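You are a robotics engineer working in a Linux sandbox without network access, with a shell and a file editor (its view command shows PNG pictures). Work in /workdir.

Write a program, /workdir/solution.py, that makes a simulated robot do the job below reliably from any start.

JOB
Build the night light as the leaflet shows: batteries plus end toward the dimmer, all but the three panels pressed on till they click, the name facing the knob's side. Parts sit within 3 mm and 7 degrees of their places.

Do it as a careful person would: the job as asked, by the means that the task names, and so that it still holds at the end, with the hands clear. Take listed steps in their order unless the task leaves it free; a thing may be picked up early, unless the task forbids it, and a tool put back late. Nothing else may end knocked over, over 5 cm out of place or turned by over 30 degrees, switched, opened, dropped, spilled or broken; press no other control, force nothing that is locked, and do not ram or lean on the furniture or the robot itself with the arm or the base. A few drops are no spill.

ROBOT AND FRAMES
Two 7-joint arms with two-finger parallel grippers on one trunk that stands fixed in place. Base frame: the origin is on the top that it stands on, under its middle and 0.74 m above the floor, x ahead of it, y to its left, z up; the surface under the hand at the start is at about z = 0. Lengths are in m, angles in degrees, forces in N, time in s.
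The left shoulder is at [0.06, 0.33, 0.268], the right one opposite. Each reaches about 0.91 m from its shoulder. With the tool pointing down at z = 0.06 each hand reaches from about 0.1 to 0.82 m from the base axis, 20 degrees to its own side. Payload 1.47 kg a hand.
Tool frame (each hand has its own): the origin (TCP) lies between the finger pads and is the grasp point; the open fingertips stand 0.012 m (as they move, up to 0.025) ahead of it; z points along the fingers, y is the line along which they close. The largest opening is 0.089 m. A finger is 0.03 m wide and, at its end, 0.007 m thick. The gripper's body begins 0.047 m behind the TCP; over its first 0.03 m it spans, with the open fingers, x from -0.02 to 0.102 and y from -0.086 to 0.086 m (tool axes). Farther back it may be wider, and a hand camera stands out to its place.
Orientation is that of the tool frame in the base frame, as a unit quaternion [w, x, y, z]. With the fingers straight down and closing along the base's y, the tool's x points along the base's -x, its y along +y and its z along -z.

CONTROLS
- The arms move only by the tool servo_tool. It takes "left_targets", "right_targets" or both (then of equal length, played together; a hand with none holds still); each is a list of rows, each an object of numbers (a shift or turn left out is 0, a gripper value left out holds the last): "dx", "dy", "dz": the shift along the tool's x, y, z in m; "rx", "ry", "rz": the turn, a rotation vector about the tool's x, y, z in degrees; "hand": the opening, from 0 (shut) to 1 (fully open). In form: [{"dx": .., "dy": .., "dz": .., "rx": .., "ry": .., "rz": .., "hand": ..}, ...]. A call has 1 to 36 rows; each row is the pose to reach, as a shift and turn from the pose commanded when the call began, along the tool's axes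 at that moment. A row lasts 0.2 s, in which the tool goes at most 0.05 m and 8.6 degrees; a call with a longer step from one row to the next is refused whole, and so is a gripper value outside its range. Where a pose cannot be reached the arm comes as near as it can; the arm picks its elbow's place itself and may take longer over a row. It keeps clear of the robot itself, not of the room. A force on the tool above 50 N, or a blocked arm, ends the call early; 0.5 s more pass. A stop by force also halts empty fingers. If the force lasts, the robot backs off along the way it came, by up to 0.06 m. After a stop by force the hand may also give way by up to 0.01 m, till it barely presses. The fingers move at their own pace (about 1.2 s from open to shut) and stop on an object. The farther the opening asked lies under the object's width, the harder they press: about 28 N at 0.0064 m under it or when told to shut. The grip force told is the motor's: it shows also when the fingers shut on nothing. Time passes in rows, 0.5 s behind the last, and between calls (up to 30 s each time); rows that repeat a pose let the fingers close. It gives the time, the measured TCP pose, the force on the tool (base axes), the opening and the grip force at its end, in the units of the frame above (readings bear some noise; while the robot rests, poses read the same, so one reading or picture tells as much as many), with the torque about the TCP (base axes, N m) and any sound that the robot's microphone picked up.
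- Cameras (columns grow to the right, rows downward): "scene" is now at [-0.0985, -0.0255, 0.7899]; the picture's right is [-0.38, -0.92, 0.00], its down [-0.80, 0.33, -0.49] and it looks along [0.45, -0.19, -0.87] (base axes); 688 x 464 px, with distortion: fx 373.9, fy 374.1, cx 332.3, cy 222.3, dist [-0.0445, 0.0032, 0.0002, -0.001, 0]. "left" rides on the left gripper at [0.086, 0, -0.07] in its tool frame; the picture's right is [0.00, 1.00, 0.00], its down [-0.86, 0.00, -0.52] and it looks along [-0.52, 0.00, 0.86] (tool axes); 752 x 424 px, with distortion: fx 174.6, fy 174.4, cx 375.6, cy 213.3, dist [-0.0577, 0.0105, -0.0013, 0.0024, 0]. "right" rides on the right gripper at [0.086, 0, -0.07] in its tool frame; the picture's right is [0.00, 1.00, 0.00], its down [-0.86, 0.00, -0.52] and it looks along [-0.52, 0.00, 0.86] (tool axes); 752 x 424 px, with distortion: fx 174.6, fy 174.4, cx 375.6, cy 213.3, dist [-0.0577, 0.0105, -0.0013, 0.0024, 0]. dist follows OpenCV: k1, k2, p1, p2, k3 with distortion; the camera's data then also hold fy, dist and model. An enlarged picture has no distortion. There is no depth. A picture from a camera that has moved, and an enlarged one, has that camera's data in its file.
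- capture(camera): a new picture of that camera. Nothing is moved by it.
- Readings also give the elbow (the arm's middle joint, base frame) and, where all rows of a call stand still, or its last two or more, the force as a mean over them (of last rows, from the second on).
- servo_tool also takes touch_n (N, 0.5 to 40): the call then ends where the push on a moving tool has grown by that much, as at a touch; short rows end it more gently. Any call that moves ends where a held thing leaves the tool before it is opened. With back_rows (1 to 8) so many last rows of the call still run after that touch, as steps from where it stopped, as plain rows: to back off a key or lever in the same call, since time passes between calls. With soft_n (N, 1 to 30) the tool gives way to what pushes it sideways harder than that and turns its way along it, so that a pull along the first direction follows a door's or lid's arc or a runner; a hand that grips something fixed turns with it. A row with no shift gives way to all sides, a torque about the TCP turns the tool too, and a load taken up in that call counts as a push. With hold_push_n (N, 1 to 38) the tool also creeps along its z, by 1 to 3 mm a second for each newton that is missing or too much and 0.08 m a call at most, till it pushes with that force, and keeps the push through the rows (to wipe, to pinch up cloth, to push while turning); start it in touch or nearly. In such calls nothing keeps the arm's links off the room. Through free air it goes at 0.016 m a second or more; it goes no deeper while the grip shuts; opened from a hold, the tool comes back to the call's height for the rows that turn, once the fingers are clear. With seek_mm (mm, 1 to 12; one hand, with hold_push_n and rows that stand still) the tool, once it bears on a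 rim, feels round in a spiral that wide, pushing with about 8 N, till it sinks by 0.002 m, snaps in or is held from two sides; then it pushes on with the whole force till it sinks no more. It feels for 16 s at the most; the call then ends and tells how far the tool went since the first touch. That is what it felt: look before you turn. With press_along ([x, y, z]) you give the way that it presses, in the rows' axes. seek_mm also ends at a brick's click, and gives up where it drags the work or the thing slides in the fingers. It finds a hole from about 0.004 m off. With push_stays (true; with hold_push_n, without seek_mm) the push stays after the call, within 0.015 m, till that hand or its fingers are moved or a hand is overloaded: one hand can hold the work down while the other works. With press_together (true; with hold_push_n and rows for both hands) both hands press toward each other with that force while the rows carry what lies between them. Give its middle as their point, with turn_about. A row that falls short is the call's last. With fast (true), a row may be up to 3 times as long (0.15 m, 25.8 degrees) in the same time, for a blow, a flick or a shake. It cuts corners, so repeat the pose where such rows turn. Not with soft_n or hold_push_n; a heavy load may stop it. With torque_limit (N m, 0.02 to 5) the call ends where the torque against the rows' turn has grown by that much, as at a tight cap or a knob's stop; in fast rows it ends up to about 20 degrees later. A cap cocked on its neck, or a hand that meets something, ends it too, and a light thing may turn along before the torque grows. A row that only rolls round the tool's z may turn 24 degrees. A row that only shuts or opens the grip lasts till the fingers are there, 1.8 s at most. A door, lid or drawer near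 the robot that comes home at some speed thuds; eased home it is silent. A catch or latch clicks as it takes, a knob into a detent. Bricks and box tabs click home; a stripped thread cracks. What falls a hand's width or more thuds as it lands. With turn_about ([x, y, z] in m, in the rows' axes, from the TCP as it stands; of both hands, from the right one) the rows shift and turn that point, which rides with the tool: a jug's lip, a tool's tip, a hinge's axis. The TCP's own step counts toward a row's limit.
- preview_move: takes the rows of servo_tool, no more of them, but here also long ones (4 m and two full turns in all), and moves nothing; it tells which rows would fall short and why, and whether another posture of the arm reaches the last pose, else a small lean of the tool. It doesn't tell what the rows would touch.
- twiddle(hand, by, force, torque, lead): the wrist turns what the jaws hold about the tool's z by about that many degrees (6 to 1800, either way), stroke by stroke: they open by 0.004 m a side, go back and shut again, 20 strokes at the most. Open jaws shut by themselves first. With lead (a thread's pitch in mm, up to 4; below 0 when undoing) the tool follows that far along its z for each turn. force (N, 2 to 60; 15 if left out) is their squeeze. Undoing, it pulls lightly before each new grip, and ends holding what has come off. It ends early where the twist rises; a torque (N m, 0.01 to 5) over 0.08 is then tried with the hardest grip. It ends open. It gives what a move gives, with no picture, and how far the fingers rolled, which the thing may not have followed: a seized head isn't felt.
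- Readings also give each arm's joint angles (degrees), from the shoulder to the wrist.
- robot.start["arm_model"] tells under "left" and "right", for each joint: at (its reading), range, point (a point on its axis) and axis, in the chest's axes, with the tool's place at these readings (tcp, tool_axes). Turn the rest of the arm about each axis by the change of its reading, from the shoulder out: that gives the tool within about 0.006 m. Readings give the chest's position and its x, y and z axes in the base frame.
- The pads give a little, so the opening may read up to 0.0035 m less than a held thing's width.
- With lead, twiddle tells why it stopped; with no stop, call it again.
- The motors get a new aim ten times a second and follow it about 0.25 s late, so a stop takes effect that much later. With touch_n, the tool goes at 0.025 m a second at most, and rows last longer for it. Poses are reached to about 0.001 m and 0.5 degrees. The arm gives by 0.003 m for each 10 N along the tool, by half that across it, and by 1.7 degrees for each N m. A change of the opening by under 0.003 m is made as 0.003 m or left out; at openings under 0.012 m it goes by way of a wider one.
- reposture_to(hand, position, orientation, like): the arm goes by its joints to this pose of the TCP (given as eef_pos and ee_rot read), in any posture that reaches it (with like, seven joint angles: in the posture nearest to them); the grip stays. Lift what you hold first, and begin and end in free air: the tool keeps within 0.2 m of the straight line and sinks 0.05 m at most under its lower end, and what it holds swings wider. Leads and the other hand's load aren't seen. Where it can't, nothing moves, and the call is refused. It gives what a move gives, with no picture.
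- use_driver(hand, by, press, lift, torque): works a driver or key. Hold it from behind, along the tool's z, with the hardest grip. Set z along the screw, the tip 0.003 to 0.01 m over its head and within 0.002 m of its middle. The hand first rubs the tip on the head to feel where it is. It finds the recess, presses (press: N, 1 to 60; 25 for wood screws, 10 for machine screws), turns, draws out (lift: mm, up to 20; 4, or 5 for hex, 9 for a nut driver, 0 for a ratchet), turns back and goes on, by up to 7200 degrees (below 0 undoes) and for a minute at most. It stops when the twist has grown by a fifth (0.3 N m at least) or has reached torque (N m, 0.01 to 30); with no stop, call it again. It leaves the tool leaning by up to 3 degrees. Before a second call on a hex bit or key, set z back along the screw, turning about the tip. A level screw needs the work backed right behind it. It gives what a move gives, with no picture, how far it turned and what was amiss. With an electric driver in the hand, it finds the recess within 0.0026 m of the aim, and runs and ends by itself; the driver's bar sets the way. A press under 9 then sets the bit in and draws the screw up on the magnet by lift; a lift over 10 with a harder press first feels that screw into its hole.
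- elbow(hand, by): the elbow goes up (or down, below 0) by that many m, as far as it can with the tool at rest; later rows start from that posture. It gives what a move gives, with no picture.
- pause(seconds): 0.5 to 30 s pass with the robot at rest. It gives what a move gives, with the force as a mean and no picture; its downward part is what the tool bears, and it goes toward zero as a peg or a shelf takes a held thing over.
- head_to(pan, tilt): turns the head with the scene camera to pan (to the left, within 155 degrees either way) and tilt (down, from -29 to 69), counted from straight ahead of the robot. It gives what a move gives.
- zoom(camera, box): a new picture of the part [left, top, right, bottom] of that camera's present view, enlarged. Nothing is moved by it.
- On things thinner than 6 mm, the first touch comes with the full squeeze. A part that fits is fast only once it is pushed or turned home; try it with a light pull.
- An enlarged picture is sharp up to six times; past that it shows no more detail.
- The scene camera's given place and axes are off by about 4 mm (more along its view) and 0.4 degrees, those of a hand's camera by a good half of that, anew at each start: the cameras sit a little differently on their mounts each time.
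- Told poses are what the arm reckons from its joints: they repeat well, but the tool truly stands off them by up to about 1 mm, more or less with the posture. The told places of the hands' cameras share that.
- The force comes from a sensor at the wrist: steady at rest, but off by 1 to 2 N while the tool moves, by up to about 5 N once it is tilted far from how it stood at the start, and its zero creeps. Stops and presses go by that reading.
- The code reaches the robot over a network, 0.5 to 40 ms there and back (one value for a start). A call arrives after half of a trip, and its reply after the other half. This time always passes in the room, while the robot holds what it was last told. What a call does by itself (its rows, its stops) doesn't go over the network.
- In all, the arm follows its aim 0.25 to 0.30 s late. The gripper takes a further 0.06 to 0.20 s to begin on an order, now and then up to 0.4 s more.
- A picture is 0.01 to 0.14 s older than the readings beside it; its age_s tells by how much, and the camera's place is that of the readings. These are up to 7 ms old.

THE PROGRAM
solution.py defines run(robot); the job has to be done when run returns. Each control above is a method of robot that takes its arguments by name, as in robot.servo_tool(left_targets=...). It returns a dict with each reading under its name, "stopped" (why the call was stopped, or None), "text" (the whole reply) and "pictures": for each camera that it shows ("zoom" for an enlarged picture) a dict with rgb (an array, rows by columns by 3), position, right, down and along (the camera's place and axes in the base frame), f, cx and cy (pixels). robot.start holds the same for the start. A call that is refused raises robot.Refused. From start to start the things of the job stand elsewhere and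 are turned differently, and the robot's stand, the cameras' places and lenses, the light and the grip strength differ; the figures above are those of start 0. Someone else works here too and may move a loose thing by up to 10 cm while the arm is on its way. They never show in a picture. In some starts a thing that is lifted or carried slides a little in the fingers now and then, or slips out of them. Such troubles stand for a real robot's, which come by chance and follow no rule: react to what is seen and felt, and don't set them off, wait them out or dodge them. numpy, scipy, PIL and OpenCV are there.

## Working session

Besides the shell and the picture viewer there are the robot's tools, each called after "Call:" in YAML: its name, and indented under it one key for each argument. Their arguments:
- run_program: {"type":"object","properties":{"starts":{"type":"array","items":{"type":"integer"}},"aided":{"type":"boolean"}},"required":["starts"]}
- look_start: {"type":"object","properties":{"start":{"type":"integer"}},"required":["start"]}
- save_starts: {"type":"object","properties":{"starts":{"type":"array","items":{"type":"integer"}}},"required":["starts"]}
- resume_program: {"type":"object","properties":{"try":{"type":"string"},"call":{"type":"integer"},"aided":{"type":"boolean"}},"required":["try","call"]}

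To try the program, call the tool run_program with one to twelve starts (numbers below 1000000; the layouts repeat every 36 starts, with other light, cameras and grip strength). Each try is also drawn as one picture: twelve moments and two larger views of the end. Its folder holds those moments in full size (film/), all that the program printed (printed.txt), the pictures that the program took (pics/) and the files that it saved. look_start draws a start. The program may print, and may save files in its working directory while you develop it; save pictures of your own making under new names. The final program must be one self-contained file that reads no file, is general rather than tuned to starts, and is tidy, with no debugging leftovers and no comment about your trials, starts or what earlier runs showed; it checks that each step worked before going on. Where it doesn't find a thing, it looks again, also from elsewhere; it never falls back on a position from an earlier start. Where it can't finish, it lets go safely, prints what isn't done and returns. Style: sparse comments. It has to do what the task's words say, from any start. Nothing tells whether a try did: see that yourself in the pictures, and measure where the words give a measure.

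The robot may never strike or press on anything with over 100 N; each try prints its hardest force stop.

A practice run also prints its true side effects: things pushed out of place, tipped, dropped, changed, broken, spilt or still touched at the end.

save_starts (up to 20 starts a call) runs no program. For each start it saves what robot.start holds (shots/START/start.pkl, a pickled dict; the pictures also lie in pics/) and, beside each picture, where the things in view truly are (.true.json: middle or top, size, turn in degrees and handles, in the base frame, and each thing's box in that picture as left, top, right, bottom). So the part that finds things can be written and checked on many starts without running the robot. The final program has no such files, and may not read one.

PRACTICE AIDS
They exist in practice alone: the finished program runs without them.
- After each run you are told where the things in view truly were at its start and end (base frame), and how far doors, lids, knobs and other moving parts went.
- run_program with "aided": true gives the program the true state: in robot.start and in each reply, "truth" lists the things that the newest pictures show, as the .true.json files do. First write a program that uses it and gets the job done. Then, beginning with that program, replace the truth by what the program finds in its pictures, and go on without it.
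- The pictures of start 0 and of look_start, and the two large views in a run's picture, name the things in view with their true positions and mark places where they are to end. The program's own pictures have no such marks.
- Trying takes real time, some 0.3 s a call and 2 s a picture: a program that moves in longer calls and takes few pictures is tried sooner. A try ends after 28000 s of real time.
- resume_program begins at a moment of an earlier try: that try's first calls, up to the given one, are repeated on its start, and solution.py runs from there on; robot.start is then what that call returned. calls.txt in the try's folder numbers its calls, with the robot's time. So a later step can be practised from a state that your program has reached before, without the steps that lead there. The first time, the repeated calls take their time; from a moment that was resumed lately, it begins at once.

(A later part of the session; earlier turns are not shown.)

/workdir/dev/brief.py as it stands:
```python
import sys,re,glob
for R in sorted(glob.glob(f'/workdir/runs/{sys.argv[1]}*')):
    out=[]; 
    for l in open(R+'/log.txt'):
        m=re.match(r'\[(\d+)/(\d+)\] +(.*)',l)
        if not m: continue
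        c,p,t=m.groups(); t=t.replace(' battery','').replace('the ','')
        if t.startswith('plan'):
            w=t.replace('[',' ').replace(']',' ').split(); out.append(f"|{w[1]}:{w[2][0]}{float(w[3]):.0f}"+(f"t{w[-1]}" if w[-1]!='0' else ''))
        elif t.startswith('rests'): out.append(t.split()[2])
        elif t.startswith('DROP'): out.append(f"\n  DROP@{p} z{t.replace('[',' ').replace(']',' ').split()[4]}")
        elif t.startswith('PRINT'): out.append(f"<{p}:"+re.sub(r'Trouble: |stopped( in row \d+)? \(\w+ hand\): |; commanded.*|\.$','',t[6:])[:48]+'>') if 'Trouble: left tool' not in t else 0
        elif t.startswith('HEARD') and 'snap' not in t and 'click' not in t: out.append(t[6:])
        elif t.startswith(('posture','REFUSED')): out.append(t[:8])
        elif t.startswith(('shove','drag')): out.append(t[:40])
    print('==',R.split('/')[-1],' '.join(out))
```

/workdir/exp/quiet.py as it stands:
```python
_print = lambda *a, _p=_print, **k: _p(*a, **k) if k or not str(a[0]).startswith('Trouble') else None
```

```bash
cd /workdir; cat src/j_finder.py
```

```text
# ---------------------------------------------------------------- keeping track of the things

ALL_ROUND = range(0, 360, 5)
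LOOSE = spread((8, 8, 8), (10, 10, 10))


def area_round(pose, reach):
    return pose[0, 3] - reach, pose[0, 3] + reach, pose[1, 3] - reach, pose[1, 3] + reach


def levelled(pose, z):
    return flat(*pose[:2, 3], z, yaw_of(pose))


def settled(name, pose):
    """The pose without a round part's spin, and put on the table, board or stand if it is nearly there."""
    if name in CELLS:
        along, middle = pose[:3, 0], apply(pose, LYING[:3, 3])
        across = unit(np.cross(UP, along))
        pose = frame(middle, np.c_[along, across, np.cross(along, across)]) @ frame(-LYING[:3, 3])
    elif name == "knob" and lean_of(pose) > 20:
        across = unit(np.cross(UP, pose[:3, 2]))
        pose = frame(pose[:3, 3], np.c_[across, np.cross(pose[:3, 2], across), pose[:3, 2]])
    for rest in itertools.chain(STANDING[name], *RESTS[name]):
        if pose[2, :3] @ rest[2, :3] > np.cos(np.radians(3)) and abs(middle_of(name, pose)[2] - middle_of(name, rest)[2]) < 2.5 * MM:
            return levelled(pose @ inv(rest), 0) @ rest
    return pose


def turned_round(name, pose):
    middle = np.mean([point for _, point, weight in MARKS[name] if weight > 0], 0)
    return pose @ flat(2 * middle[0], 0, 0, 180)


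def colours_on(views, pose, points):
    return np.vstack([view.colours_at(apply(pose, np.array(points) * MM)) for view in views])


def shows_print(views, pose):
    """Whether the side of the name panel that these views see bears the name."""
    blue = colours_on(views, pose @ UPRIGHT, on_face(itertools.product(range(-26, 27), range(24, 56))))[:, 2]
    return len(blue) < 300 or np.percentile(blue, 8) < 0.72 * np.percentile(blue, 75)


def plus_sign(views, pose):
    """How red the reddest spots are where a battery in this pose has its plus signs."""
    points = [(x, y, 7 + z) for x in np.arange(12, 23.1, 0.5) for y, z in circle(0, 0, 7, 25, 10, 160)]
    red, green, blue = colours_on(views, pose, points).T
    redness = np.minimum(red - green, red - 2 * green + blue) / (red + green + blue + 30)
    return np.percentile(redness, 93) if len(redness) > 100 else 0.05


def knob_guesses(views, area, rests):
    """Rough poses of the knob, from dark patches that are about as wide as it."""
    for rest in rests:
        band = apply(rest, 0.004 * UP)
        spots = [(abs(width - 0.022), spot) for kind in ("black", "jet")
                 for width, _, spot in blots(views, kind, area, band[2] + MM) if 0.012 < width < 0.045]
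        spots = [spot for _, spot in sorted(spots, key=lambda option: option[0])]
        spots = [spot for i, spot in enumerate(spots) if all(gap_between(spot, known)[0] > 0.004 for known in spots[:i])]
        for spot, yaw in itertools.product(*((spots[:10], range(0, 360, 30)) if lean_of(rest) > 20 else (spots[:20], [0]))):
            yield spot @ flat(0, 0, 0, yaw) @ frame(band * (-1, -1, 0)) @ rest


def guesses(views, name, area, rests, yaws):
    """Rough poses of a thing that lies in area in one of those ways."""
    if name == "knob":
        return list(knob_guesses(views, area, rests))
    found = [option for rest in rests for option in candidates(views, name, area, rest, yaws)]
    return [pose for merit, pose in sorted(found, key=lambda option: -option[0])[:4 * len(rests[:3])] if merit > 0.25]


def right_way(views, name, pose, others):
    """Of the poses in which a long part fills the same space, the one in which its slots, lights or holes show."""
    middle, (body, *details) = BULK[name][0][0], SOLIDS[name]
    turns = [("x", 90), ("x", -90)] if name == "strip" else [("y", 180), ("z", 180)]
    alike = [pose @ middle @ frame(rotation=turn(*spin)) @ inv(middle) for spin in [("x", 0), ("x", 180), *turns]]
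    fits = [fit_pose(views, [body.moved(np.eye(4), edges=False), *details], guess, spread((3, 1, 1), (3, 0.5, 0.5)),
                     (6, 4, 2, 1.2), others) for guess in alike]
    log('   right way', [(f.count, f.total) for f in fits], level=2)
    merits = [fit.count - (0.55 if name == "cover" else 0.3) * fit.total for fit in fits]
    return alike[np.argmax(merits)] if name == "cover" or max(merits) > 0 else None


class Finder:
    """Notes in the room where things are. Those in missing have to be looked for; those in upset may lie any way."""
    GOOD = 0.68

    def __init__(self, eyes):
        self.eyes, self.body, self.room = eyes, eyes.body, eyes.room
        self.missing, self.upset, self.mistakes = set(), set(), []

    def lose(self, name):
        self.missing.add(name)
        if name not in self.room.built:
            self.upset.add(name)

    def doubt(self, name, pose, reach=0.013):
        """How often the thing was looked for there in vain."""
        return sum(thing == name and gap_between(pose, place)[0] < reach for thing, place in self.mistakes)

    def hide(self, views, names):
        for view, name in itertools.product(views, names):
            view.hide_solids(SOLIDS[name], self.room.poses[name])

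    def riders(self, name):
        return self.room.riders(name) if name == self.room.anchor else []

    def around(self, pose, without):
        """The solids and poses of the other things nearby, held or not."""
        poses = dict(self.room.poses)
        poses.update({load[0]: self.body.tool[hand] @ load[1] for hand, load in self.room.load.items() if load})
        return [(SOLIDS[name], at) for name, at in poses.items()
                if name not in without and np.linalg.norm(at[:3, 3] - pose[:3, 3]) < 0.3]

    def fit(self, views, name, guess, freedom, reaches):
        solids = PLAIN[name] if name in PLAIN and (name in self.upset or guess[2, 2] < 0.8) else SOLIDS[name]
        solids = solids + [solid.moved(inv(SEATS[name]) @ SEATS[rider], edges=rider == "strip" and rider in self.room.done)
                           for rider in self.riders(name) for solid in SOLIDS[rider]]
        others = self.around(guess, [name, *self.riders(name)])
        fit = fit_pose(views, solids, guess, freedom, reaches, others)
        if len(views) == 1 or views[0].rough or fit.score < 0.25:
            return fit
        # Views from several places disagree a little, so each is judged by itself.
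        fits = [fit_pose([view], solids, fit.pose, spread((0.4, 0.4, 0.4), (0.2, 0.2, 0.2)), (2.5, 1), others) for view in views]
        return Fit(fit.pose, sum(one.count for one in fits), sum(one.total for one in fits))

    def recognise(self, views, name, starts):
        """The pose near one of starts in which the thing best fits these views, or None."""
        rough, options = views[0].rough, []
        taken = [pose for rest, pose in self.room.poses.items() if rest != name and SOLIDS[rest] is SOLIDS[name]]
        least = self.GOOD - (0.15 if rough else 0.06) * (name in self.upset)
        # A thing's size tells how far off it is, which makes up for a camera that sits too high or too low.
        height = 4 * (BULK[name][0][1][0] > 0.04) if rough else 1.2 * (name != "knob")
        level = spread((6, 6, height + 0.05), (0.1, 0.1, 8))
        for start in starts:
            firm = name in self.room.built or stands(name, start)
            fit = self.fit(views, name, start, level if firm else LOOSE, (8, 5, 3, 1.5, 1))
            firm &= rough or len(views) == 1 or abs(fit.pose[2, 3] - start[2, 3]) < 4 * MM
            pose = levelled(fit.pose, start[2, 3]) if firm else settled(name, fit.pose)
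            if name in CELLS and plus_sign(views, pose) < plus_sign(views, turned_round(name, pose)):
                continue
            sunk = lowest(SOLIDS[name], pose) < (-0.015 if rough else -0.006)
            sunk |= name in CELLS and pose[2, 3] < MM and self.room.lies_over(pose, "board")
            doubt = rough * self.doubt(name, pose)
            if (fit.score > least and fit.count >= 12 and not sunk and doubt < 2
                    and all(gap_between(pose, place)[0] > 0.013 for place in taken)):
                options.append((fit.score * fit.count ** 0.1 + 0.05 * firm - 0.4 * doubt, pose, fit))
        log('   recognise', name, len(starts), sorted({f'{o[2].score:.2f}/{o[2].count}/z{o[1][2, 3] * 1e3:.0f}/t{lean_of(o[1]):.0f}' for o in options})[::-1][:5], level=2)
        return self.facing(views, name, best_of(options)[1]) if options else None

    def facing(self, views, name, pose):
        """The pose put the right way round. A panel has its front toward -y; only the name tells its sides apart."""
        if name in PLAIN and name in self.upset:
            pose = right_way(views, name, pose, self.around(pose, [name]))
            return None if pose is None else settled(name, pose)
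        if name not in PANELS:
            return pose
        sights = [unit(apply(inv(pose), view.eye) - 0.04 * UP)[1] for view in views]
        sight = max(sights, key=abs)
        known = name in self.room.poses and name not in self.upset
        agreement = self.room.poses[name][:3, 1] @ pose[:3, 1] if known else 0.0
        if abs(agreement) > 0.8 and (name != "name" or abs(sight) < 0.45):
            right = agreement > 0
        else:
            squarest = [view for view, side in zip(views, sights) if side == sight]
            right = (sight < 0) == (name != "name" or shows_print(squarest, pose))
        return pose if right else pose @ flat(0, 0, 0, 180)

    def find(self, views, name, area, yaws=ALL_ROUND, also=()):
        rests = STANDING[name]
        if name in self.room.built and name in self.room.poses:
            rests, yaws = [frame(SEATS[name][2, 3] * UP)], yaw_of(self.room.poses[name]) + np.arange(-40, 41, 4)
        elif name in self.upset:
            rests, yaws, also = rests + FALLEN[name], ALL_ROUND, [*also, self.room.seat(name)]
        starts = [start for start in guesses(views, name, area, rests, yaws) if lowest(SOLIDS[name], start) < 0.009
                  or any(self.room.lies_over(start, thing) for thing in ("base", "stand", "board"))]
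        if name in CELLS or name == "base" and name not in self.room.poses or name == "cover" and name not in self.room.built:
            starts += [turned_round(name, start) for start in starts]
        return self.recognise(views, name, [*starts, *also])

    def glimpse(self, views, name):
        """The place where a large part's colour shows most, the nearer to where it was the better, or None."""
        last, options = self.room.poses.get(name, flat(0.3, 0)), []
        for view in views:
            view.likeness[colour_of(name)] *= cv2.erode(view.clear, np.ones((13, 13)))
        for width, size, spot in blots(views, colour_of(name), WORK_AREA, 0.01):
            size *= 0.4 ** self.doubt(name, spot, 0.07)
            if size > 0.007 and width < 3 * BULK[name][0][1].max():
                options.append((size / (1 + (gap_between(last, spot)[0] / 0.3) ** 2), spot))
        return best_of(options)[1] if options else None

    def take_stock(self, views):
        """Notes those of the missing things that these views show."""
        self.hide(views, ["leaflet"])
        for name in [name for name in THINGS if name in self.missing]:
            if name == "knob" and name not in self.upset or name in PLAIN and name in self.upset:
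                self.hide(views, set(self.room.poses) - self.missing)
            if name in PANELS and "stand" not in self.room.poses:
                self.upset.add(name)
            if name in self.upset and name not in FALLEN:
                pose = self.glimpse(views, name)
            elif name in PANELS:
                stand = self.room.poses["stand"]
                pose = self.find(views, name, area_round(stand, 0.14), [yaw_of(stand)])
            else:
                pose = self.find(views, name, WORK_AREA)
            if pose is not None:
                self.room.note(name, pose)
                self.missing.remove(name)
                report('stock', self, name)
            elif name in PANELS:
                self.upset.add(name)

    def make_out(self, views, name):
        """Notes how an upset part lies, from views of it from several sides."""
        last = self.room.poses[name]
        self.hide(views, ["leaflet"])
        if name in FALLEN:
            pose = self.find(views, name, area_round(last, 0.14), also=[last])
        else:
            starts = tumbled(views, name, middle_of(name, last), self.room.random)
            level = [levelled(frame(middle_of(name, start), start[:3, :3]), 0) @ flat(0, aside * MM)
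                     for start in starts if name == "strip" and abs(start[2, 0]) < 0.15 for aside in (0, -9, 9)]
            pose = self.recognise(views, name, starts + level[:15])
        if pose is None:
            self.miss(name)
        self.room.poses[name], anchor = pose, self.room.anchor
        if anchor not in self.missing and gap_between(pose, self.room.poses[anchor])[0] < 0.13:
            beside = self.recognise(views, anchor, [self.room.poses[anchor]])
            self.room.note(anchor, self.room.poses[anchor] if beside is None else beside)
        if np.linalg.norm((middle_of(name, pose) - middle_of(name, last))[:2]) < 0.07:
            self.upset.remove(name)
        report('made', self, name)

    def miss(self, name):
        self.mistakes.append((name, self.room.poses[name]))
        self.lose(name)
        raise Trouble(f"the {name} is not where it seemed to be")

    def spot(self, hand, name):
        """Finds the thing under the hand, and returns the view. If it has moved far, notes where to and raises."""
        last = self.room.poses[name]
        if name not in self.room.built and not stands(name, last):
            view = self.eyes.zoom_on(hand, corners_of(name, last, 0.012))
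            fit = self.fit([view], name, last, LOOSE / 4, (5, 3, 1.5, 1))
            if fit.score < 0.5 and fit.total > 12:
                self.upset.add(name)
                raise Trouble(f"the {name} lies differently")
            return view
        for reach, yaws in ((0.025, yaw_of(last) + np.arange(-8, 9, 4)), (0.13, ALL_ROUND)):
            view = self.eyes.zoom_on(hand, corners_of(name, last, np.array([reach, reach, 0.005])))
            pose = self.find([view], name, area_round(last, reach), yaws, [last])
            if pose is not None:
                if name in ("strip", "knob"):
                    pose = min(twins(name, pose), key=lambda twin: gap_between(twin, last)[1])
                self.room.note(name, pose)
                report('spot', self, name)
                shift, spin = gap_between(last, pose)
                if shift > 0.025 or spin > 10 + 10 * (name == "knob"):
                    self.mistakes.append((name, last))
                    raise Trouble(f"the {name} lies differently")
                return view
        return self.miss(name)

    def measure(self, views, name, freedom, reaches=(4, 2.5, 1.5, 0.8)):
        fit = self.fit(views, name, self.room.poses[name], freedom, reaches)
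        log('   measure', name, round(fit.score, 2), fit.count, untwist(inv(self.room.poses[name]) @ fit.pose) * [1e3, 1e3, 1e3, 57.3, 57.3, 57.3])
        if fit.score < self.GOOD - 0.08 or fit.count < 12:
            if name not in self.room.built and not stands(name, self.room.poses[name]):
                self.upset.add(name)
            raise Trouble(f"the {name} is not seen well from near")
        return fit.pose

    def measure_anchor(self, view, mm, degrees):
        """The base's shadow would mislead about its height, so that is taken as known."""
        anchor = self.room.anchor
        pose = self.measure([view], anchor, spread((mm, mm, 0.15 if anchor == "base" else 0.7), (0.2, 0.2, degrees)))
        self.room.note(anchor, levelled(pose, SEATS[anchor][2, 3]))

    def measure_lying(self, views, name):
        """Notes where a loose thing lies from two views, which also tell if it lies at another height."""
        upright = stands(name, self.room.poses[name])
        if name != "knob" or not upright:
            freedom = spread((4, 4, 4), (0.3, 0.3, 3)) if upright else LOOSE / 2
            self.room.note(name, settled(name, self.measure(views, name, freedom, (6, 4, 2, 1))))
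        if stands(name, self.room.poses[name]):
            height, spin = (0.1, 0.01) if name == "knob" else (1.5, 3)
            pose = self.measure(views, name, spread((3, 3, height), (0.3, 0.3, spin)), (4, 2, 1))
            self.room.note(name, levelled(pose, self.room.poses[name][2, 3]))

    def measure_load(self, hand, view=None):
        """Finds how the part lies between the fingers, and whether it has slid."""
        (name, load), tool = self.room.load[hand], self.body.tool[hand]
        view = view or self.eyes.zoom_on(hand, corners_of(name, tool @ load, 0.01))
        pivot = tool if name in GAUGED else tool @ load @ BULK[name][0][0]
        solids = [solid.moved(inv(pivot) @ tool @ load, solid.kind != KIND["hole"]) for solid in SOLIDS[name]]
        others = self.around(tool, [name])
        # Too little shows of a panel or the knob to tell how they have slid; that is felt instead.
        along = 0.05 if name in GAUGED else 1.2
        fit = fit_pose([view], solids, pivot, spread((along, 0.25, 0.15), (0.4, along, 0.4)), (3, 1.5, 0.8), others)
        if name not in GAUGED:
            slides = [fit_pose([view], solids, raised(pivot, -drop * MM), spread((0.4, 0.25, 3), (0.3, tilt, 0.3)), (4, 2.5, 1.5, 0.8), others)
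                      for drop, tilt in ((0, 1.5), (4, 1.5), (7, 3), (11, 3))]
            slid = max(slides, key=lambda slid: slid.count * slid.score)
            # One picture hardly tells a slide from a shift, but parts slide straight down.
            if pivot[2, 3] - slid.pose[2, 3] > (2.4 if name == "cover" else 1.4) * MM and slid.score > max(fit.score - 0.08, 0.6):
                fit = slid
        log('   load', name, f'{fit.score:.2f}/{fit.count} {untwist(inv(pivot) @ fit.pose) * [1e3, 1e3, 1e3, 57.3, 57.3, 57.3]}')
        if fit.score > 0.5 and fit.count >= 8:
            self.room.load[hand] = name, inv(tool) @ fit.pose @ inv(pivot) @ tool @ load
        report('load', self, name, hand)

    def confirm(self, hand, names):
        """Sees that those parts are in their seats."""
        self.spot(hand, self.room.anchor)
        for name in [name for name in names if name != self.room.anchor]:
            guess = raised(self.room.seat(name), 0.0 if name in PANELS else 0.6 * HANDLING[name].rests * MM)
            view = self.eyes.zoom_on(hand, corners_of(name, guess, 0.008))
            fit = self.fit([view], name, guess, spread((2, 2, 1.5), (2, 2, 2)), (4, 2.5, 1.5, 0.8))
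            shift, spin = gap_between(guess, self.facing([view], name, fit.pose) if name == "name" else fit.pose)
            log('   confirm', name, round(fit.score, 2), fit.count, round(shift * 1e3, 1), round(spin, 1))
            hidden = name in self.room.done and fit.total < 40
            if not hidden and (fit.score < 0.5 or shift > (3 if name in PANELS else 5) * MM or spin > 6):
                self.take_back(name)
                raise Trouble(f"the {name} is not in its seat")

    def take_back(self, name):
        for parts in (self.room.built, self.room.done):
            parts[:] = [part for part in parts if part != name]
        self.upset.add(name)
```

```bash
cd /workdir; export OMP_NUM_THREADS=1; sed -i 's/(2.4 if name == "cover" else 1.4)/(2.9 if name == "cover" else 1.4)/' src/j_finder.py; python3 dev/build.py exp/dbg.py exp/quiet.py; cd dev; sed -n 40,80p mock.py; (time python3 mock.py 0 12) 2>&1 | tail -20 | cut -c1-220
```

```text
    job.survey=survey; F.take_stock=take_stock; job.bear_down=bear_down
    for m in ('spot','measure_lying','measure_load','measure_anchor','confirm'): setattr(F,m,lambda *a:None)
    job.eyes.zoom_on=job.eyes.overview=lambda *a:None; job.eyes.calibrate=lambda h:job.eyes.calibrated.add(h)
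    pick=job.pick
    def pick2(n):
        st['pick']=True
        try: pick(n)
        finally: st['pick']=False
    job.pick=pick2
    sa=job.step_aside
    def sa2(h,name,reaches=(.085,.06),low=0.):
        T0=B.tool[h]; r=sa(h,name,reaches,low); v=job.eyes.sight(h,B.tool[h],apply(R.poses[name],balls_round(name)[:,:3]))
        if abs(abs(r[0]@T0[:3,1])-reaches[0])>1e-3 or r[1]!=low or v<.5: OUT.append(f'aside{abs(r[0]@T0[:3,1])*1e3:.0f}/{np.linalg.norm(r[0])*1e3:.0f},{r[1]*1e3:.0f},v{v:.1f}')
        return r
    job.step_aside=sa2
    return job,st,T
def one(s):
    OUT.clear(); t0=time.time(); job,st,T=mock(s)
    try:
        job.build()
        for h in HANDS: job.park(h)
    except Exception: OUT.append(traceback.format_exc()[-400:])
    return f'{s:2d} '+' '.join(OUT)[:700]+f" | {len(job.room.done)} gap {st['gap']*1e3:.0f} calls {st['calls']} {time.time()-t0:.0f}s"
if __name__=='__main__':
    for l in Pool(2).imap(one,list(map(int,sys.argv[1:])) or range(36)): print(l,flush=True)
 0 fi:l18 se:l18 st:l20 co:r12 kn:l14 st:r16 mo:r20 na:r18 | 8 gap 10 calls 228 10s
12 fi:l18 se:l15 st:l16 co:r2/t15 aside130/130,66,v0.8 kn:r8/t30 st:r12/t15 mo:r19 na:r14 | 8 gap 8 calls 228 24s

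real	0m24.715s
user	0m33.661s
sys	0m0.307s
```

Call:
run_program:
  starts: [119,120,116,3,124,125]
  aided: true

```text
start 119: the program ran to its end; ended at 863 s after 676 calls; force stops 0; side effects: none; picture: runs/034_start119/film.png
truly, at the start (base frame, m): night light base middle [0.305, -0.246, 0.026], turned -85.0 degrees; yellow moon panel middle [0.406, -0.34, 0.046], turned -97.0 degrees; blue name panel middle [0.394, -0.434, 0.06], turned -97.0 degrees; pink star panel middle [0.415, -0.265, 0.046], turned -97.0 degrees; battery middle [0.313, -0.046, 0.013], turned -79.0 degrees; battery middle [0.362, -0.037, 0.013], turned -79.0 degrees; white light strip middle [0.474, -0.1, 0.007], turned -94.0 degrees; wooden cover middle [0.205, -0.457, 0.018], turned -49.0 degrees; dimmer knob middle [0.208, -0.171, 0.009], turned 37.0 degrees; leaflet middle [0.642, -0.14, 0.133], turned -90.0 degrees; battery board middle [0.336, -0.042, 0.005], turned -79.0 degrees; panel stand middle [0.403, -0.36, 0.009], turned -97.0 degrees; pillar candle middle [0.65, -0.75, 0.055], turned -83.0 degrees
truly, at the end (base frame, m): night light base middle [0.304, -0.246, 0.026], turned -85.0 degrees; yellow moon panel middle [0.312, -0.181, 0.073], turned -85.0 degrees; blue name panel middle [0.317, -0.245, 0.087], turned -85.0 degrees; pink star panel middle [0.323, -0.309, 0.073], turned -85.0 degrees; battery middle [0.288, -0.187, 0.024], turned -85.0 degrees; battery middle [0.294, -0.249, 0.024], turned -86.0 degrees; white light strip middle [0.317, -0.245, 0.024], turned 95.0 degrees; wooden cover middle [0.304, -0.246, 0.026], turned -85.0 degrees; dimmer knob middle [0.3, -0.314, 0.053], turned 124.0 degrees
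The night light is built.

start 120: the program ran to its end; ended at 991 s after 751 calls; force stops 0; side effects: none; picture: runs/034_start120/film.png
truly, at the start (base frame, m): night light base middle [0.124, -0.172, 0.026], turned -88.0 degrees; yellow moon panel middle [0.311, -0.351, 0.046], turned -109.0 degrees; blue name panel middle [0.28, -0.441, 0.06], turned -109.0 degrees; pink star panel middle [0.336, -0.281, 0.046], turned -109.0 degrees; battery middle [0.226, 0.019, 0.013], turned -91.0 degrees; battery middle [0.276, 0.018, 0.013], turned -91.0 degrees; white light strip middle [0.431, 0.153, 0.007], turned 72.0 degrees; wooden cover middle [0.303, -0.143, 0.018], turned -169.0 degrees; dimmer knob middle [0.148, 0.145, 0.009], turned 163.0 degrees; leaflet middle [0.591, -0.218, 0.133], turned -90.0 degrees; panel stand middle [0.305, -0.37, 0.009], turned -109.0 degrees; battery board middle [0.25, 0.018, 0.005], turned -91.0 degrees
truly, at the end (base frame, m): night light base middle [0.124, -0.17, 0.026], turned -88.0 degrees; yellow moon panel middle [0.135, -0.107, 0.073], turned -88.0 degrees; blue name panel middle [0.137, -0.171, 0.087], turned -88.0 degrees; pink star panel middle [0.139, -0.233, 0.073], turned -88.0 degrees; battery middle [0.113, -0.173, 0.024], turned -89.0 degrees; battery middle [0.111, -0.111, 0.024], turned -88.0 degrees; white light strip middle [0.137, -0.17, 0.024], turned -88.0 degrees; wooden cover middle [0.124, -0.17, 0.026], turned -89.0 degrees; dimmer knob middle [0.115, -0.239, 0.053], turned -132.0 degrees
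The night light is built.

start 116: the program ran to its end; ended at 911 s after 736 calls; force stops 0; side effects: none; picture: runs/034_start116/film.png
truly, at the start (base frame, m): night light base middle [0.369, -0.09, 0.026], turned 11.0 degrees; yellow moon panel middle [0.428, -0.327, 0.046], turned -90.0 degrees; blue name panel middle [0.428, -0.422, 0.06], turned -90.0 degrees; pink star panel middle [0.429, -0.252, 0.046], turned -90.0 degrees; battery middle [0.153, 0.082, 0.013], turned -89.0 degrees; battery middle [0.203, 0.083, 0.013], turned -89.0 degrees; white light strip middle [0.382, 0.062, 0.007], turned 139.0 degrees; wooden cover middle [0.13, -0.143, 0.018], turned -44.0 degrees; dimmer knob middle [0.292, 0.199, 0.009], turned 26.0 degrees; leaflet middle [0.626, -0.107, 0.133], turned -95.0 degrees; panel stand middle [0.428, -0.347, 0.009], turned -90.0 degrees; battery board middle [0.177, 0.082, 0.005], turned -89.0 degrees
truly, at the end (base frame, m): night light base middle [0.369, -0.091, 0.026], turned 11.0 degrees; yellow moon panel middle [0.303, -0.091, 0.073], turned 12.0 degrees; blue name panel middle [0.366, -0.078, 0.087], turned 11.0 degrees; pink star panel middle [0.428, -0.066, 0.073], turned 12.0 degrees; battery middle [0.312, -0.113, 0.024], turned 11.0 degrees; battery middle [0.373, -0.101, 0.024], turned 11.0 degrees; white light strip middle [0.366, -0.078, 0.024], turned 11.0 degrees; wooden cover middle [0.369, -0.091, 0.026], turned 11.0 degrees; dimmer knob middle [0.438, -0.089, 0.053], turned 68.0 degrees
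The night light is built.

start 3: the program ran to its end; ended at 889 s after 702 calls; force stops 0; side effects: none; picture: runs/034_start3/film.png
truly, at the start (base frame, m): night light base middle [0.295, -0.064, 0.026], turned 166.0 degrees; yellow moon panel middle [0.491, -0.199, 0.046], turned -43.0 degrees; blue name panel middle [0.56, -0.265, 0.06], turned -43.0 degrees; pink star panel middle [0.436, -0.148, 0.046], turned -43.0 degrees; battery middle [0.118, 0.037, 0.013], turned -54.0 degrees; battery middle [0.159, 0.067, 0.013], turned -54.0 degrees; white light strip middle [0.146, -0.242, 0.007], turned -86.0 degrees; wooden cover middle [0.328, -0.31, 0.018], turned 29.0 degrees; dimmer knob middle [0.087, 0.132, 0.009], turned 6.0 degrees; leaflet middle [0.482, 0.027, 0.133], turned -47.0 degrees; battery board middle [0.138, 0.051, 0.005], turned -54.0 degrees; panel stand middle [0.505, -0.213, 0.009], turned -43.0 degrees
truly, at the end (base frame, m): night light base middle [0.293, -0.063, 0.026], turned 166.0 degrees; yellow moon panel middle [0.352, -0.092, 0.073], turned 166.0 degrees; blue name panel middle [0.29, -0.076, 0.087], turned 166.0 degrees; pink star panel middle [0.228, -0.06, 0.073], turned 166.0 degrees; wooden cover middle [0.293, -0.063, 0.026], turned 166.0 degrees; dimmer knob middle [0.23, -0.036, 0.053], turned 21.0 degrees
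The night light is built.

start 124: the program ran to its end; ended at 630 s after 542 calls; force stops 0; side effects: none; picture: runs/034_start124/film.png
truly, at the start (base frame, m): night light base middle [0.201, -0.081, 0.026], turned 20.0 degrees; yellow moon panel middle [0.368, -0.271, 0.046], turned -91.0 degrees; blue name panel middle [0.366, -0.366, 0.06], turned -91.0 degrees; pink star panel middle [0.37, -0.196, 0.046], turned -91.0 degrees; battery middle [0.143, 0.08, 0.013], turned -58.0 degrees; battery middle [0.186, 0.107, 0.013], turned -58.0 degrees; white light strip middle [0.348, 0.104, 0.007], turned 124.0 degrees; wooden cover middle [0.195, -0.268, 0.018], turned 117.0 degrees; dimmer knob middle [0.201, 0.226, 0.009], turned -139.0 degrees; leaflet middle [0.546, -0.162, 0.133], turned -80.0 degrees; panel stand middle [0.367, -0.291, 0.009], turned -91.0 degrees; battery board middle [0.164, 0.093, 0.005], turned -58.0 degrees
truly, at the end (base frame, m): night light base middle [0.2, -0.082, 0.026], turned 20.0 degrees; yellow moon panel middle [0.135, -0.091, 0.073], turned 20.0 degrees; blue name panel middle [0.195, -0.069, 0.087], turned 20.0 degrees; pink star panel middle [0.256, -0.048, 0.073], turned 20.0 degrees; battery middle [0.147, -0.112, 0.024], turned 19.0 degrees; battery middle [0.206, -0.091, 0.024], turned 20.0 degrees; white light strip middle [0.196, -0.069, 0.024], turned -160.0 degrees; wooden cover middle [0.2, -0.082, 0.026], turned 20.0 degrees; dimmer knob middle [0.268, -0.069, 0.053], turned 177.0 degrees
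The night light is built.

start 125: the simulator could not run this start; take another
```

```bash
cd /workdir; cp -r src /tmp/src_034; python3 dev/brief.py 034 | cut -c1-900
```

```text
== 034_start116 |first:r19 5.7 0.1 |second:r19 5.5 0.2 |strip:r19 thud <31:held thing left tool> |strip:l-9t45 16.3 |strip:r-7t45 0.8 |strip:l19 0.9 0.2 |cover:l19 1.3 -0.1 |knob:l14 0.3 0.5 -0.8 |star:r20 2.1 0.2 |moon:r19 0.2 10.9 10.9 11.9 10.7 11.9 -0.2 |name:r20 0.3 0.0 <91:The night light is built>
== 034_start119 |first:r19 5.5 -0.4 |second:r18 5.8 0.2 |strip:l20 <26:held thing left tool> |strip:r-10t90 -0.1 |strip:r-6t45 1.0 |strip:l19 1.2 0.1 |cover:r12 -0.7 -0.1 |knob:l14 <48:held thing left tool> |knob:l14 0.4 0.6 -0.3 |star:r19 0.5 -0.1 |moon:r20 0.4 0.2 |name:r20 2.5 0.0 <85:The night light is built>
== 034_start120 |first:l19 5.5 1.3 |second:l15 4.6 0.1 |strip:l16 0.9 0.2 |cover:r3t15 <32:cover is not seen well from near> |cover:r3t15 <34:cover lies differently> |cover:r1t15 0.3 0.2 |knob:r8t30 thud <43:held thing left tool> <46:knob is not where it seemed to be> |knob:s0 0.8 |knob:s0 0.8 |knob:s0 0.1 |knob:r-14t45 1.1 6.4 6.4 6.4 6.2 0.2 -1.7 |star:r11t15 -0.0 11.1 11.5 0.2 |moon:r19 3.5 0.0 |name:r14 0.2 0.1 <96:The night light is built>
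== 034_start124 |first:l16 4.9 0.1 |second:r19 3.8 0.0 |strip:r19 0.9 -0.3 |cover:l8t15 10.9 11.0 11.2 1.6 -0.1 |knob:r14 0.2 0.5 -1.2 |star:r20 0.3 0.0 |moon:r20 3.8 0.3 |name:r19 0.1 0.1 <67:The night light is built>
== 034_start3 |first:r19 5.1 -1.0 |second:r4t12 3.9 <21:left arm took another posture> -0.1 |strip:r1t15 <25:held thing left tool> |strip:r-10t90 -0.8 |strip:l-22t55 <32:left arm has no free way> -0.5 |strip:r17 1.2 -0.5 |cover:l19 1.4 0.0 |knob:r14 0.2 0.5 -1.4 |star:r19 0.3 10.9 11.9 11.2 12.0 11.2 12.2 11.1 0.0 |moon:r19 -1.9 10.8 10.8 -0.3 |name:r19 6.7 -0.2 <76:The night light is built>
```

```bash
cd /workdir; cat src/a_geom.py src/b_solids.py
```

```text
"""Builds the night light: batteries, light strip, cover, knob and three panels."""
import contextlib
import copy
import functools
import itertools
from collections import namedtuple

import cv2
import numpy as np
from scipy.sparse.csgraph import shortest_path
from scipy.spatial.distance import cdist
from scipy.spatial.transform import Rotation

MM = 0.001
UP = np.array([0.0, 0.0, 1.0])


# ---------------------------------------------------------------- frames

def unit(v):
    return v / np.maximum(np.linalg.norm(v, axis=-1, keepdims=True), 1e-12)


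def dots(a, b):
    return np.sum(a * b, -1)


def ramp(x, zero, one):
    return np.clip((x - zero) / (one - zero), 0, 1)


def frame(xyz=(0, 0, 0), rotation=None):
    T = np.eye(4)
    T[:3, 3] = xyz
    if rotation is not None:
        T[:3, :3] = rotation
    return T


def turn(axis, degrees):
    vector = np.eye(3)["xyz".index(axis)] * degrees
    return Rotation.from_rotvec(vector, degrees=True).as_matrix()


def flat(x, y, z=0.0, yaw=0.0):
    return frame((x, y, z), turn("z", yaw))


def inv(T):
    return frame(-T[:3, :3].T @ T[:3, 3], T[:3, :3].T)


def apply(T, points):
    return np.asarray(points, float) @ T[:3, :3].T + T[:3, 3]


def twist(v):
    return frame(v[:3], Rotation.from_rotvec(v[3:]).as_matrix())


def untwist(T):
    return np.r_[T[:3, 3], Rotation.from_matrix(T[:3, :3]).as_rotvec()]


def yaw_of(T):
    return float(np.degrees(np.arctan2(T[1, 0], T[0, 0])))


def wrap(degrees):
    return (degrees + 180.0) % 360.0 - 180.0


def raised(T, height):
    return frame((0, 0, height)) @ T


def gap_between(A, B):
    d = untwist(inv(A) @ B)
    return float(np.linalg.norm(d[:3])), float(np.degrees(np.linalg.norm(d[3:])))


def lean_of(T):
    """Degrees between the z axis and the vertical, up or down."""
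    return float(np.degrees(np.arccos(min(abs(T[2, 2]), 1.0))))


# ---------------------------------------------------------------- shapes

COLOURS = {
    "table": (185, 185, 185), "black": (55, 55, 55), "brass": (190, 145, 45),
    "steel": (170, 170, 170), "metal": (190, 190, 190), "print": (205, 205, 205), "wood": (178, 142, 96),
    "hole": (60, 48, 34), "white": (220, 220, 220), "led": (220, 180, 65),
    "cell": (45, 80, 168), "pink": (190, 110, 135), "yellow": (178, 157, 50),
    "sky": (100, 152, 200), "skip": (0, 0, 0),
}
# Hue in degrees, how far it may stray, and the least saturation.
HUES = {"wood": (30, 11, 0.3), "led": (45, 11, 0.33), "yellow": (52, 8, 0.45), "pink": (342, 18, 0.25),
        "sky": (204, 9, 0.3), "cell": (221, 10, 0.5)}
KINDS = list(COLOURS)
KIND = {name: i for i, name in enumerate(KINDS)}
DARK_KINDS = ("black", "hole")


def contrast_table():
    """The RGB weights that best tell each kind from each other kind; zero where none do."""
    table = np.zeros((len(KINDS), len(KINDS), 3))
    for a, b in itertools.permutations(KINDS, 2):
        step = np.subtract(COLOURS[a], COLOURS[b], dtype=float)
        dark = (a in DARK_KINDS) + (b in DARK_KINDS)
        if dark == 0:
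            step -= 0.9 * step.mean()
        if dark < 2 and "skip" not in (a, b) and np.linalg.norm(step) > 30:
            table[KIND[a], KIND[b]] = unit(step)
    table[KIND["metal"], [KIND["table"], KIND["metal"]]] = unit(np.ones(3))
    return table


CONTRAST = contrast_table()


class Solid:
    """A convex prism, given in mm by its anticlockwise outline and its two heights."""

    def __init__(self, kind, outline, z0, z1, place=np.eye(4), pitch=2.5, edges=True):
        self.kind = KIND[kind]
        outline = np.asarray(outline, float) * MM
        count = len(outline)
        low = apply(place, np.c_[outline, np.full(count, z0 * MM)])
        high = apply(place, np.c_[outline, np.full(count, z1 * MM)])
        up = place[:3, 2]
        sides = unit(np.cross(np.roll(low, -1, 0) - low, up))
        self.corners = np.vstack([low, high])
        self.normals = np.vstack([sides, -up, up])
        self.offsets = np.r_[np.sum(sides * low, 1), -up @ low[0], up @ high[0]]
        samples = [np.zeros((0, 12))]
        for i in range(count if edges else 0):
            j = (i + 1) % count
            for a, b, n1, n2 in ((low[i], low[j], sides[i], -up), (high[i], high[j], sides[i], up),
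                                 (low[i], high[i], sides[i], sides[i - 1])):
                length = np.linalg.norm(b - a)
                if length > 0.6 * MM:
                    n = max(1, int(length / (pitch * MM) + 0.37))
                    points = a + np.outer((np.arange(n) + 0.5) / n, b - a)
                    samples.append(np.c_[points, np.tile(np.r_[unit(b - a), n1, n2], (n, 1))])
        self.samples = np.vstack(samples)

    def depth(self, eye, rays):
        slope = rays @ self.normals.T
        t = (self.offsets - self.normals @ eye) / np.where(np.abs(slope) < 1e-12, 1e-12, slope)
        enter = np.where(slope < 0, t, -np.inf).max(1)
        leave = np.where(slope < 0, np.inf, t).min(1)
        return np.where((enter < leave) & (enter > 0), enter, np.inf)

    def moved(self, pose, edges=True):
        solid, spin = copy.copy(self), pose[:3, :3].T
        solid.corners, solid.normals = apply(pose, self.corners), self.normals @ spin
        solid.offsets = self.offsets + solid.normals @ pose[:3, 3]
        samples = self.samples[:None if edges else 0]
        solid.samples = (samples.reshape(-1, 4, 3) @ spin).reshape(-1, 12) + np.r_[pose[:3, 3], np.zeros(9)]
        return solid


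def rectangle(x0, x1, y0, y1):
    return [(x0, y0), (x1, y0), (x1, y1), (x0, y1)]


def circle(x, y, radius, count=24, start=0.0, sweep=360.0):
    angles = np.radians(start + np.linspace(0, sweep, count, endpoint=sweep < 360))
    return np.c_[x + radius * np.cos(angles), y + radius * np.sin(angles)]


def block(kind, x, y, length, width, z0, z1, **options):
    outline = rectangle(x - length / 2, x + length / 2, y - width / 2, y + width / 2)
    return Solid(kind, outline, z0, z1, **options)


def post(kind, x, y, radius, z0, z1, count=24, **options):
    return Solid(kind, circle(x, y, radius, count), z0, z1, **options)


def first_hit(eye, rays, groups):
    """Kind and depth of what each ray meets first; groups hold (solids, pose)."""
    depth = np.full(len(rays), np.inf)
    kind = np.full(len(rays), KIND["table"])
    for solids, pose in groups:
        local_eye, local_rays = apply(inv(pose), eye), rays @ pose[:3, :3]
        for solid in solids:
            d = solid.depth(local_eye, local_rays)
            nearer = d < depth
            depth[nearer], kind[nearer] = d[nearer], solid.kind
    return kind, depth


# ---------------------------------------------------------------- fitting shapes to pictures

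class View:
    """An undistorted picture with its camera's pose (x right, y down, z ahead)."""

    def __init__(self, rgb, pose, focal, centre):
        self.rgb, self.pose, self.focal, self.centre = rgb, pose, focal, np.asarray(centre, float)
        self.smooth = cv2.GaussianBlur(rgb, (0, 0), 0.7)
        self.clear, self.rough = np.ones(rgb.shape[:2], np.float32), False

    @property
    def eye(self):
        return self.pose[:3, 3]

    def pixels(self, points):
        local = (np.asarray(points) - self.eye) @ self.pose[:3, :3]
        return self.centre + self.focal * local[..., :2] / np.maximum(local[..., 2:], 1e-4)

    def rays(self, pixels):
        xy = (np.asarray(pixels, float) - self.centre) / self.focal
        return unit(np.concatenate([xy, np.ones_like(xy[..., :1])], -1) @ self.pose[:3, :3].T)

    def sample(self, pixels, image):
        u, v = np.atleast_2d(*np.moveaxis(np.clip(pixels, -9, 9999).astype(np.float32), -1, 0))
        return cv2.remap(image, u, v, cv2.INTER_LINEAR).reshape(pixels.shape[:-1] + image.shape[2:])

    def shows(self, pixels):
        return self.sample(pixels, self.clear) > 0.99

    def hide_balls(self, balls):
        height, width = self.clear.shape
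        rays = self.rays(np.moveaxis(np.mgrid[2:width:4, 2:height:4], 0, -1))
        to = balls[:, :3] - self.eye
        tangent = np.sqrt(np.maximum(dots(to, to) - balls[:, 3] ** 2, 1e-6))
        free = np.all(rays @ to.T < tangent, -1).T.astype(np.float32)
        self.clear *= cv2.resize(free, (width, height), interpolation=cv2.INTER_NEAREST)

    def hide_solids(self, solids, pose):
        for solid in solids:
            pixels = np.clip(self.pixels(apply(pose, solid.corners)), -2e4, 2e4)
            cv2.fillConvexPoly(self.clear, cv2.convexHull(pixels.round().astype(np.int32)), 0)

    def colours_at(self, points):
        pixels = self.pixels(points)
        return self.sample(pixels, self.smooth)[self.shows(pixels)]

    def likeness(self):
        """How much each pixel looks like each coloured kind, taking the brighter dull pixels for grey."""
        usable = self.smooth[::4, ::4][self.clear[::4, ::4] > 0]
        dull = usable[(usable.min(1) > 0.73 * usable.max(1)) & (usable.min(1) > 80)]
        grey = np.median(dull[dull.sum(1) >= np.median(dull.sum(1))], 0) if len(dull) > 200 else 170.0
        hue, colour, light = cv2.split(cv2.cvtColor(np.float32(self.smooth / grey), cv2.COLOR_RGB2HSV))
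        maps = {"black": ramp(light, 0.6, 0.4) * ramp(colour, 0.55, 0.35), "jet": ramp(light, 0.38, 0.28) * ramp(colour, 0.55, 0.35)}
        for kind, (middle, half, least) in HUES.items():
            maps[kind] = ramp(np.abs(wrap(hue - middle)), half + 5, half) * ramp(colour, least - 0.1, least)
            maps[kind] *= ramp(light, 0.12, 0.22)
        maps["metal"] = self.pale_bars(np.float32((colour < 0.22) & (light > 0.5)))
        return maps

    def pale_bars(self, pale):
        """Where pale pixels are not the table: they have sharp edges, or are narrow."""
        light = np.log(self.smooth.sum(2) + 60)
        fine = np.abs(cv2.GaussianBlur(light, (0, 0), 0.8) - cv2.GaussianBlur(light, (0, 0), 2))
        edges = ramp(fine - 2.5 * np.median(fine), 0.002, 0.01) * cv2.erode(pale, np.ones((9, 9)))
        wide = cv2.morphologyEx(pale, cv2.MORPH_OPEN, cv2.getStructuringElement(cv2.MORPH_ELLIPSE, (41, 41)))
        return pale * np.maximum(ramp(cv2.GaussianBlur(edges, (0, 0), 5), 0.05, 0.3), 1 - wide)


def outline_in(view, solids, pose, others=()):
    """The points of the solids' outlines that this view should show as edges."""
    samples = np.vstack([s.samples for s in solids])
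    own = np.repeat([s.kind for s in solids], [len(s.samples) for s in solids])
    sight, points = samples[:, :3] - apply(inv(pose), view.eye), apply(pose, samples[:, :3])
    faces = np.sum([dots(sight, samples[:, 6:9]) < 0, dots(sight, samples[:, 9:]) < 0], 0)
    # Bare metal shows its creases too, but not the edges that lie in its shadow.
    keep = np.where(own == KIND["metal"], (faces > 0) & (points[:, 2] > 2.5 * MM), faces == 1)
    keep &= view.shows(view.pixels(points))
    if not keep.any():
        return None
    samples, own, sight, points = samples[keep], own[keep], sight[keep], points[keep]
    out = unit(np.cross(samples[:, 3:6], sight))
    out *= np.sign(np.sum(out * (samples[:, 6:9] + samples[:, 9:]), 1))[:, None]
    out = out @ pose[:3, :3].T
    offsets = np.array([-0.25, 0.25, -0.6, 1.2])[:, None, None] * MM
    rays = unit(points + offsets * out - view.eye).reshape(-1, 3)
    kind, depth = (a.reshape(4, -1) for a in first_hit(view.eye, rays, [(solids, pose), *others]))
    weights = CONTRAST[own, kind[1]]
    keep = (kind[0] == own) & (kind[2] == own) & (kind[1] == kind[3]) & weights.any(1)
    keep &= depth[1] > np.linalg.norm(sight, axis=1) - 1.5 * MM
    either = (own == KIND["metal"]) & np.isin(kind[1], (KIND["table"], KIND["metal"]))
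    return dict(point=samples[keep, :3], tangent=samples[keep, 3:6], out=out[keep],
                weights=weights[keep], either=either[keep]) if keep.any() else None


def find_edges(view, outline, pose, reach):
    """Adds to an outline the planes through the eye in which its edges were found."""
    points = apply(pose, outline["point"])
    tangent = outline["tangent"] @ pose[:3, :3].T
    at = view.pixels(points)
    along = unit(view.pixels(points + MM * tangent) - at)
    across = along[:, ::-1] * (1, -1)
    scale = np.sum((view.pixels(points + MM * outline["out"]) - at) * across, 1) / MM
    across, scale = across * np.sign(scale)[:, None], np.abs(scale)
    span = np.maximum(reach * scale, 2.0)
    stride = max(0.5, np.median(span) / 24)
    half = max(2, int(round(min(0.5 * MM * np.median(scale), 2.0) / stride)))
    count = int(min(span.max(), 2 * np.median(span)) / stride) + half + 1
    steps = np.arange(-count, count + 1) * stride
    line = at[:, None] + steps[:, None] * across[:, None]
    side = np.clip(0.5 * MM * scale, 0.5, 2.5)[:, None, None] * along[:, None]
    profile = sum(view.sample(line + k * side, view.smooth) for k in (-1, 0, 1)) / 3
    signal = np.einsum("nkc,nc->nk", profile, outline["weights"])
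    kernel = np.r_[np.ones(half), 0, -np.ones(half)][None] / half
    response = cv2.filter2D(signal, -1, kernel, borderType=cv2.BORDER_REPLICATE)
    response = np.where(outline["either"][:, None], np.abs(response), response)
    peak = (response >= np.roll(response, 1, 1)) & (response > np.roll(response, -1, 1))
    peak &= (np.abs(steps) <= span[:, None]) & (cv2.erode(np.uint8(view.shows(line)), np.ones((1, 2 * half + 1))) > 0)
    peak[:, :half] = peak[:, -half:] = False
    merit = np.minimum(response, 40) + 0.15 * response
    merit = np.where(peak, merit * (1 - 0.5 * (steps / span[:, None]) ** 2), -1)
    rows, best = np.arange(len(at)), np.clip(merit.argmax(1), 1, len(steps) - 2)
    before, top, after = (response[rows, best + k] for k in (-1, 0, 1))
    shift = 0.5 * (before - after) / np.minimum(before - 2 * top + after, -1e-6)
    found = at + (steps[best] + np.clip(shift, -1, 1) * stride)[:, None] * across
    plane = unit(np.cross(view.rays(found), view.rays(found + along))) @ view.pose[:3, :3]
    seen = (merit[rows, best] > 0) & (top > 5 + 5 * outline["either"])
    return dict(outline, plane=plane, seen=seen, grain=np.maximum(0.12 * MM, 0.35 / scale))


def edge_errors(edges, pose_in_camera):
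    """Misses of the edges in m, and how they change with the thing's pose."""
    local = edges["plane"] @ pose_in_camera[:3, :3]
    return dots(edges["plane"], apply(pose_in_camera, edges["point"])), np.c_[local, np.cross(edges["point"], local)]


def robust_weights(edges, error, width):
    width = np.maximum(width, 4 * edges["grain"])
    return edges["seen"] * np.clip(1 - (error / width) ** 2, 0, 1) ** 2 / (3 * edges["grain"]) ** 2


def spread(mm, degrees):
    return np.r_[np.multiply(mm, MM), np.radians(degrees)]


class Fit(namedtuple("Fit", "pose count total")):
    """A pose, with how many of the edge points that should show were found in their places."""

    @property
    def score(self):
        return self.count / max(self.total, 1)


def fit_pose(views, solids, guess, freedom, reaches=(5, 3, 1.5, 0.8), others=()):
    """Moves the solids from guess, as far as freedom lets them, onto the views' edges."""
    pose, stiffness = guess, np.diag(1 / freedom ** 2)
    for reach in np.multiply(reaches, MM):
        found = []
        for view in views:
            outline = outline_in(view, solids, pose, others)
            if outline:
                found.append((view, find_edges(view, outline, pose, reach)))
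        if not found:
            return Fit(pose, 0, 0)
        for width in reach * np.array([1.5, 1.0, 0.7, 0.5, 0.5]):
            H, g = stiffness.copy(), stiffness @ untwist(inv(guess) @ pose)
            for view, edges in found:
                error, J = edge_errors(edges, inv(view.pose) @ pose)
                weighted = J.T * robust_weights(edges, error, width)
                H, g = H + weighted @ J, g + weighted @ error
            pose = pose @ twist(-np.linalg.solve(H, g))
    good = np.concatenate([edges["seen"] & (np.abs(edge_errors(edges, inv(view.pose) @ pose)[0])
                                            < np.maximum(0.45 * MM, 2.5 * edges["grain"])) for view, edges in found])
    return Fit(pose, int(good.sum()), len(good))
```

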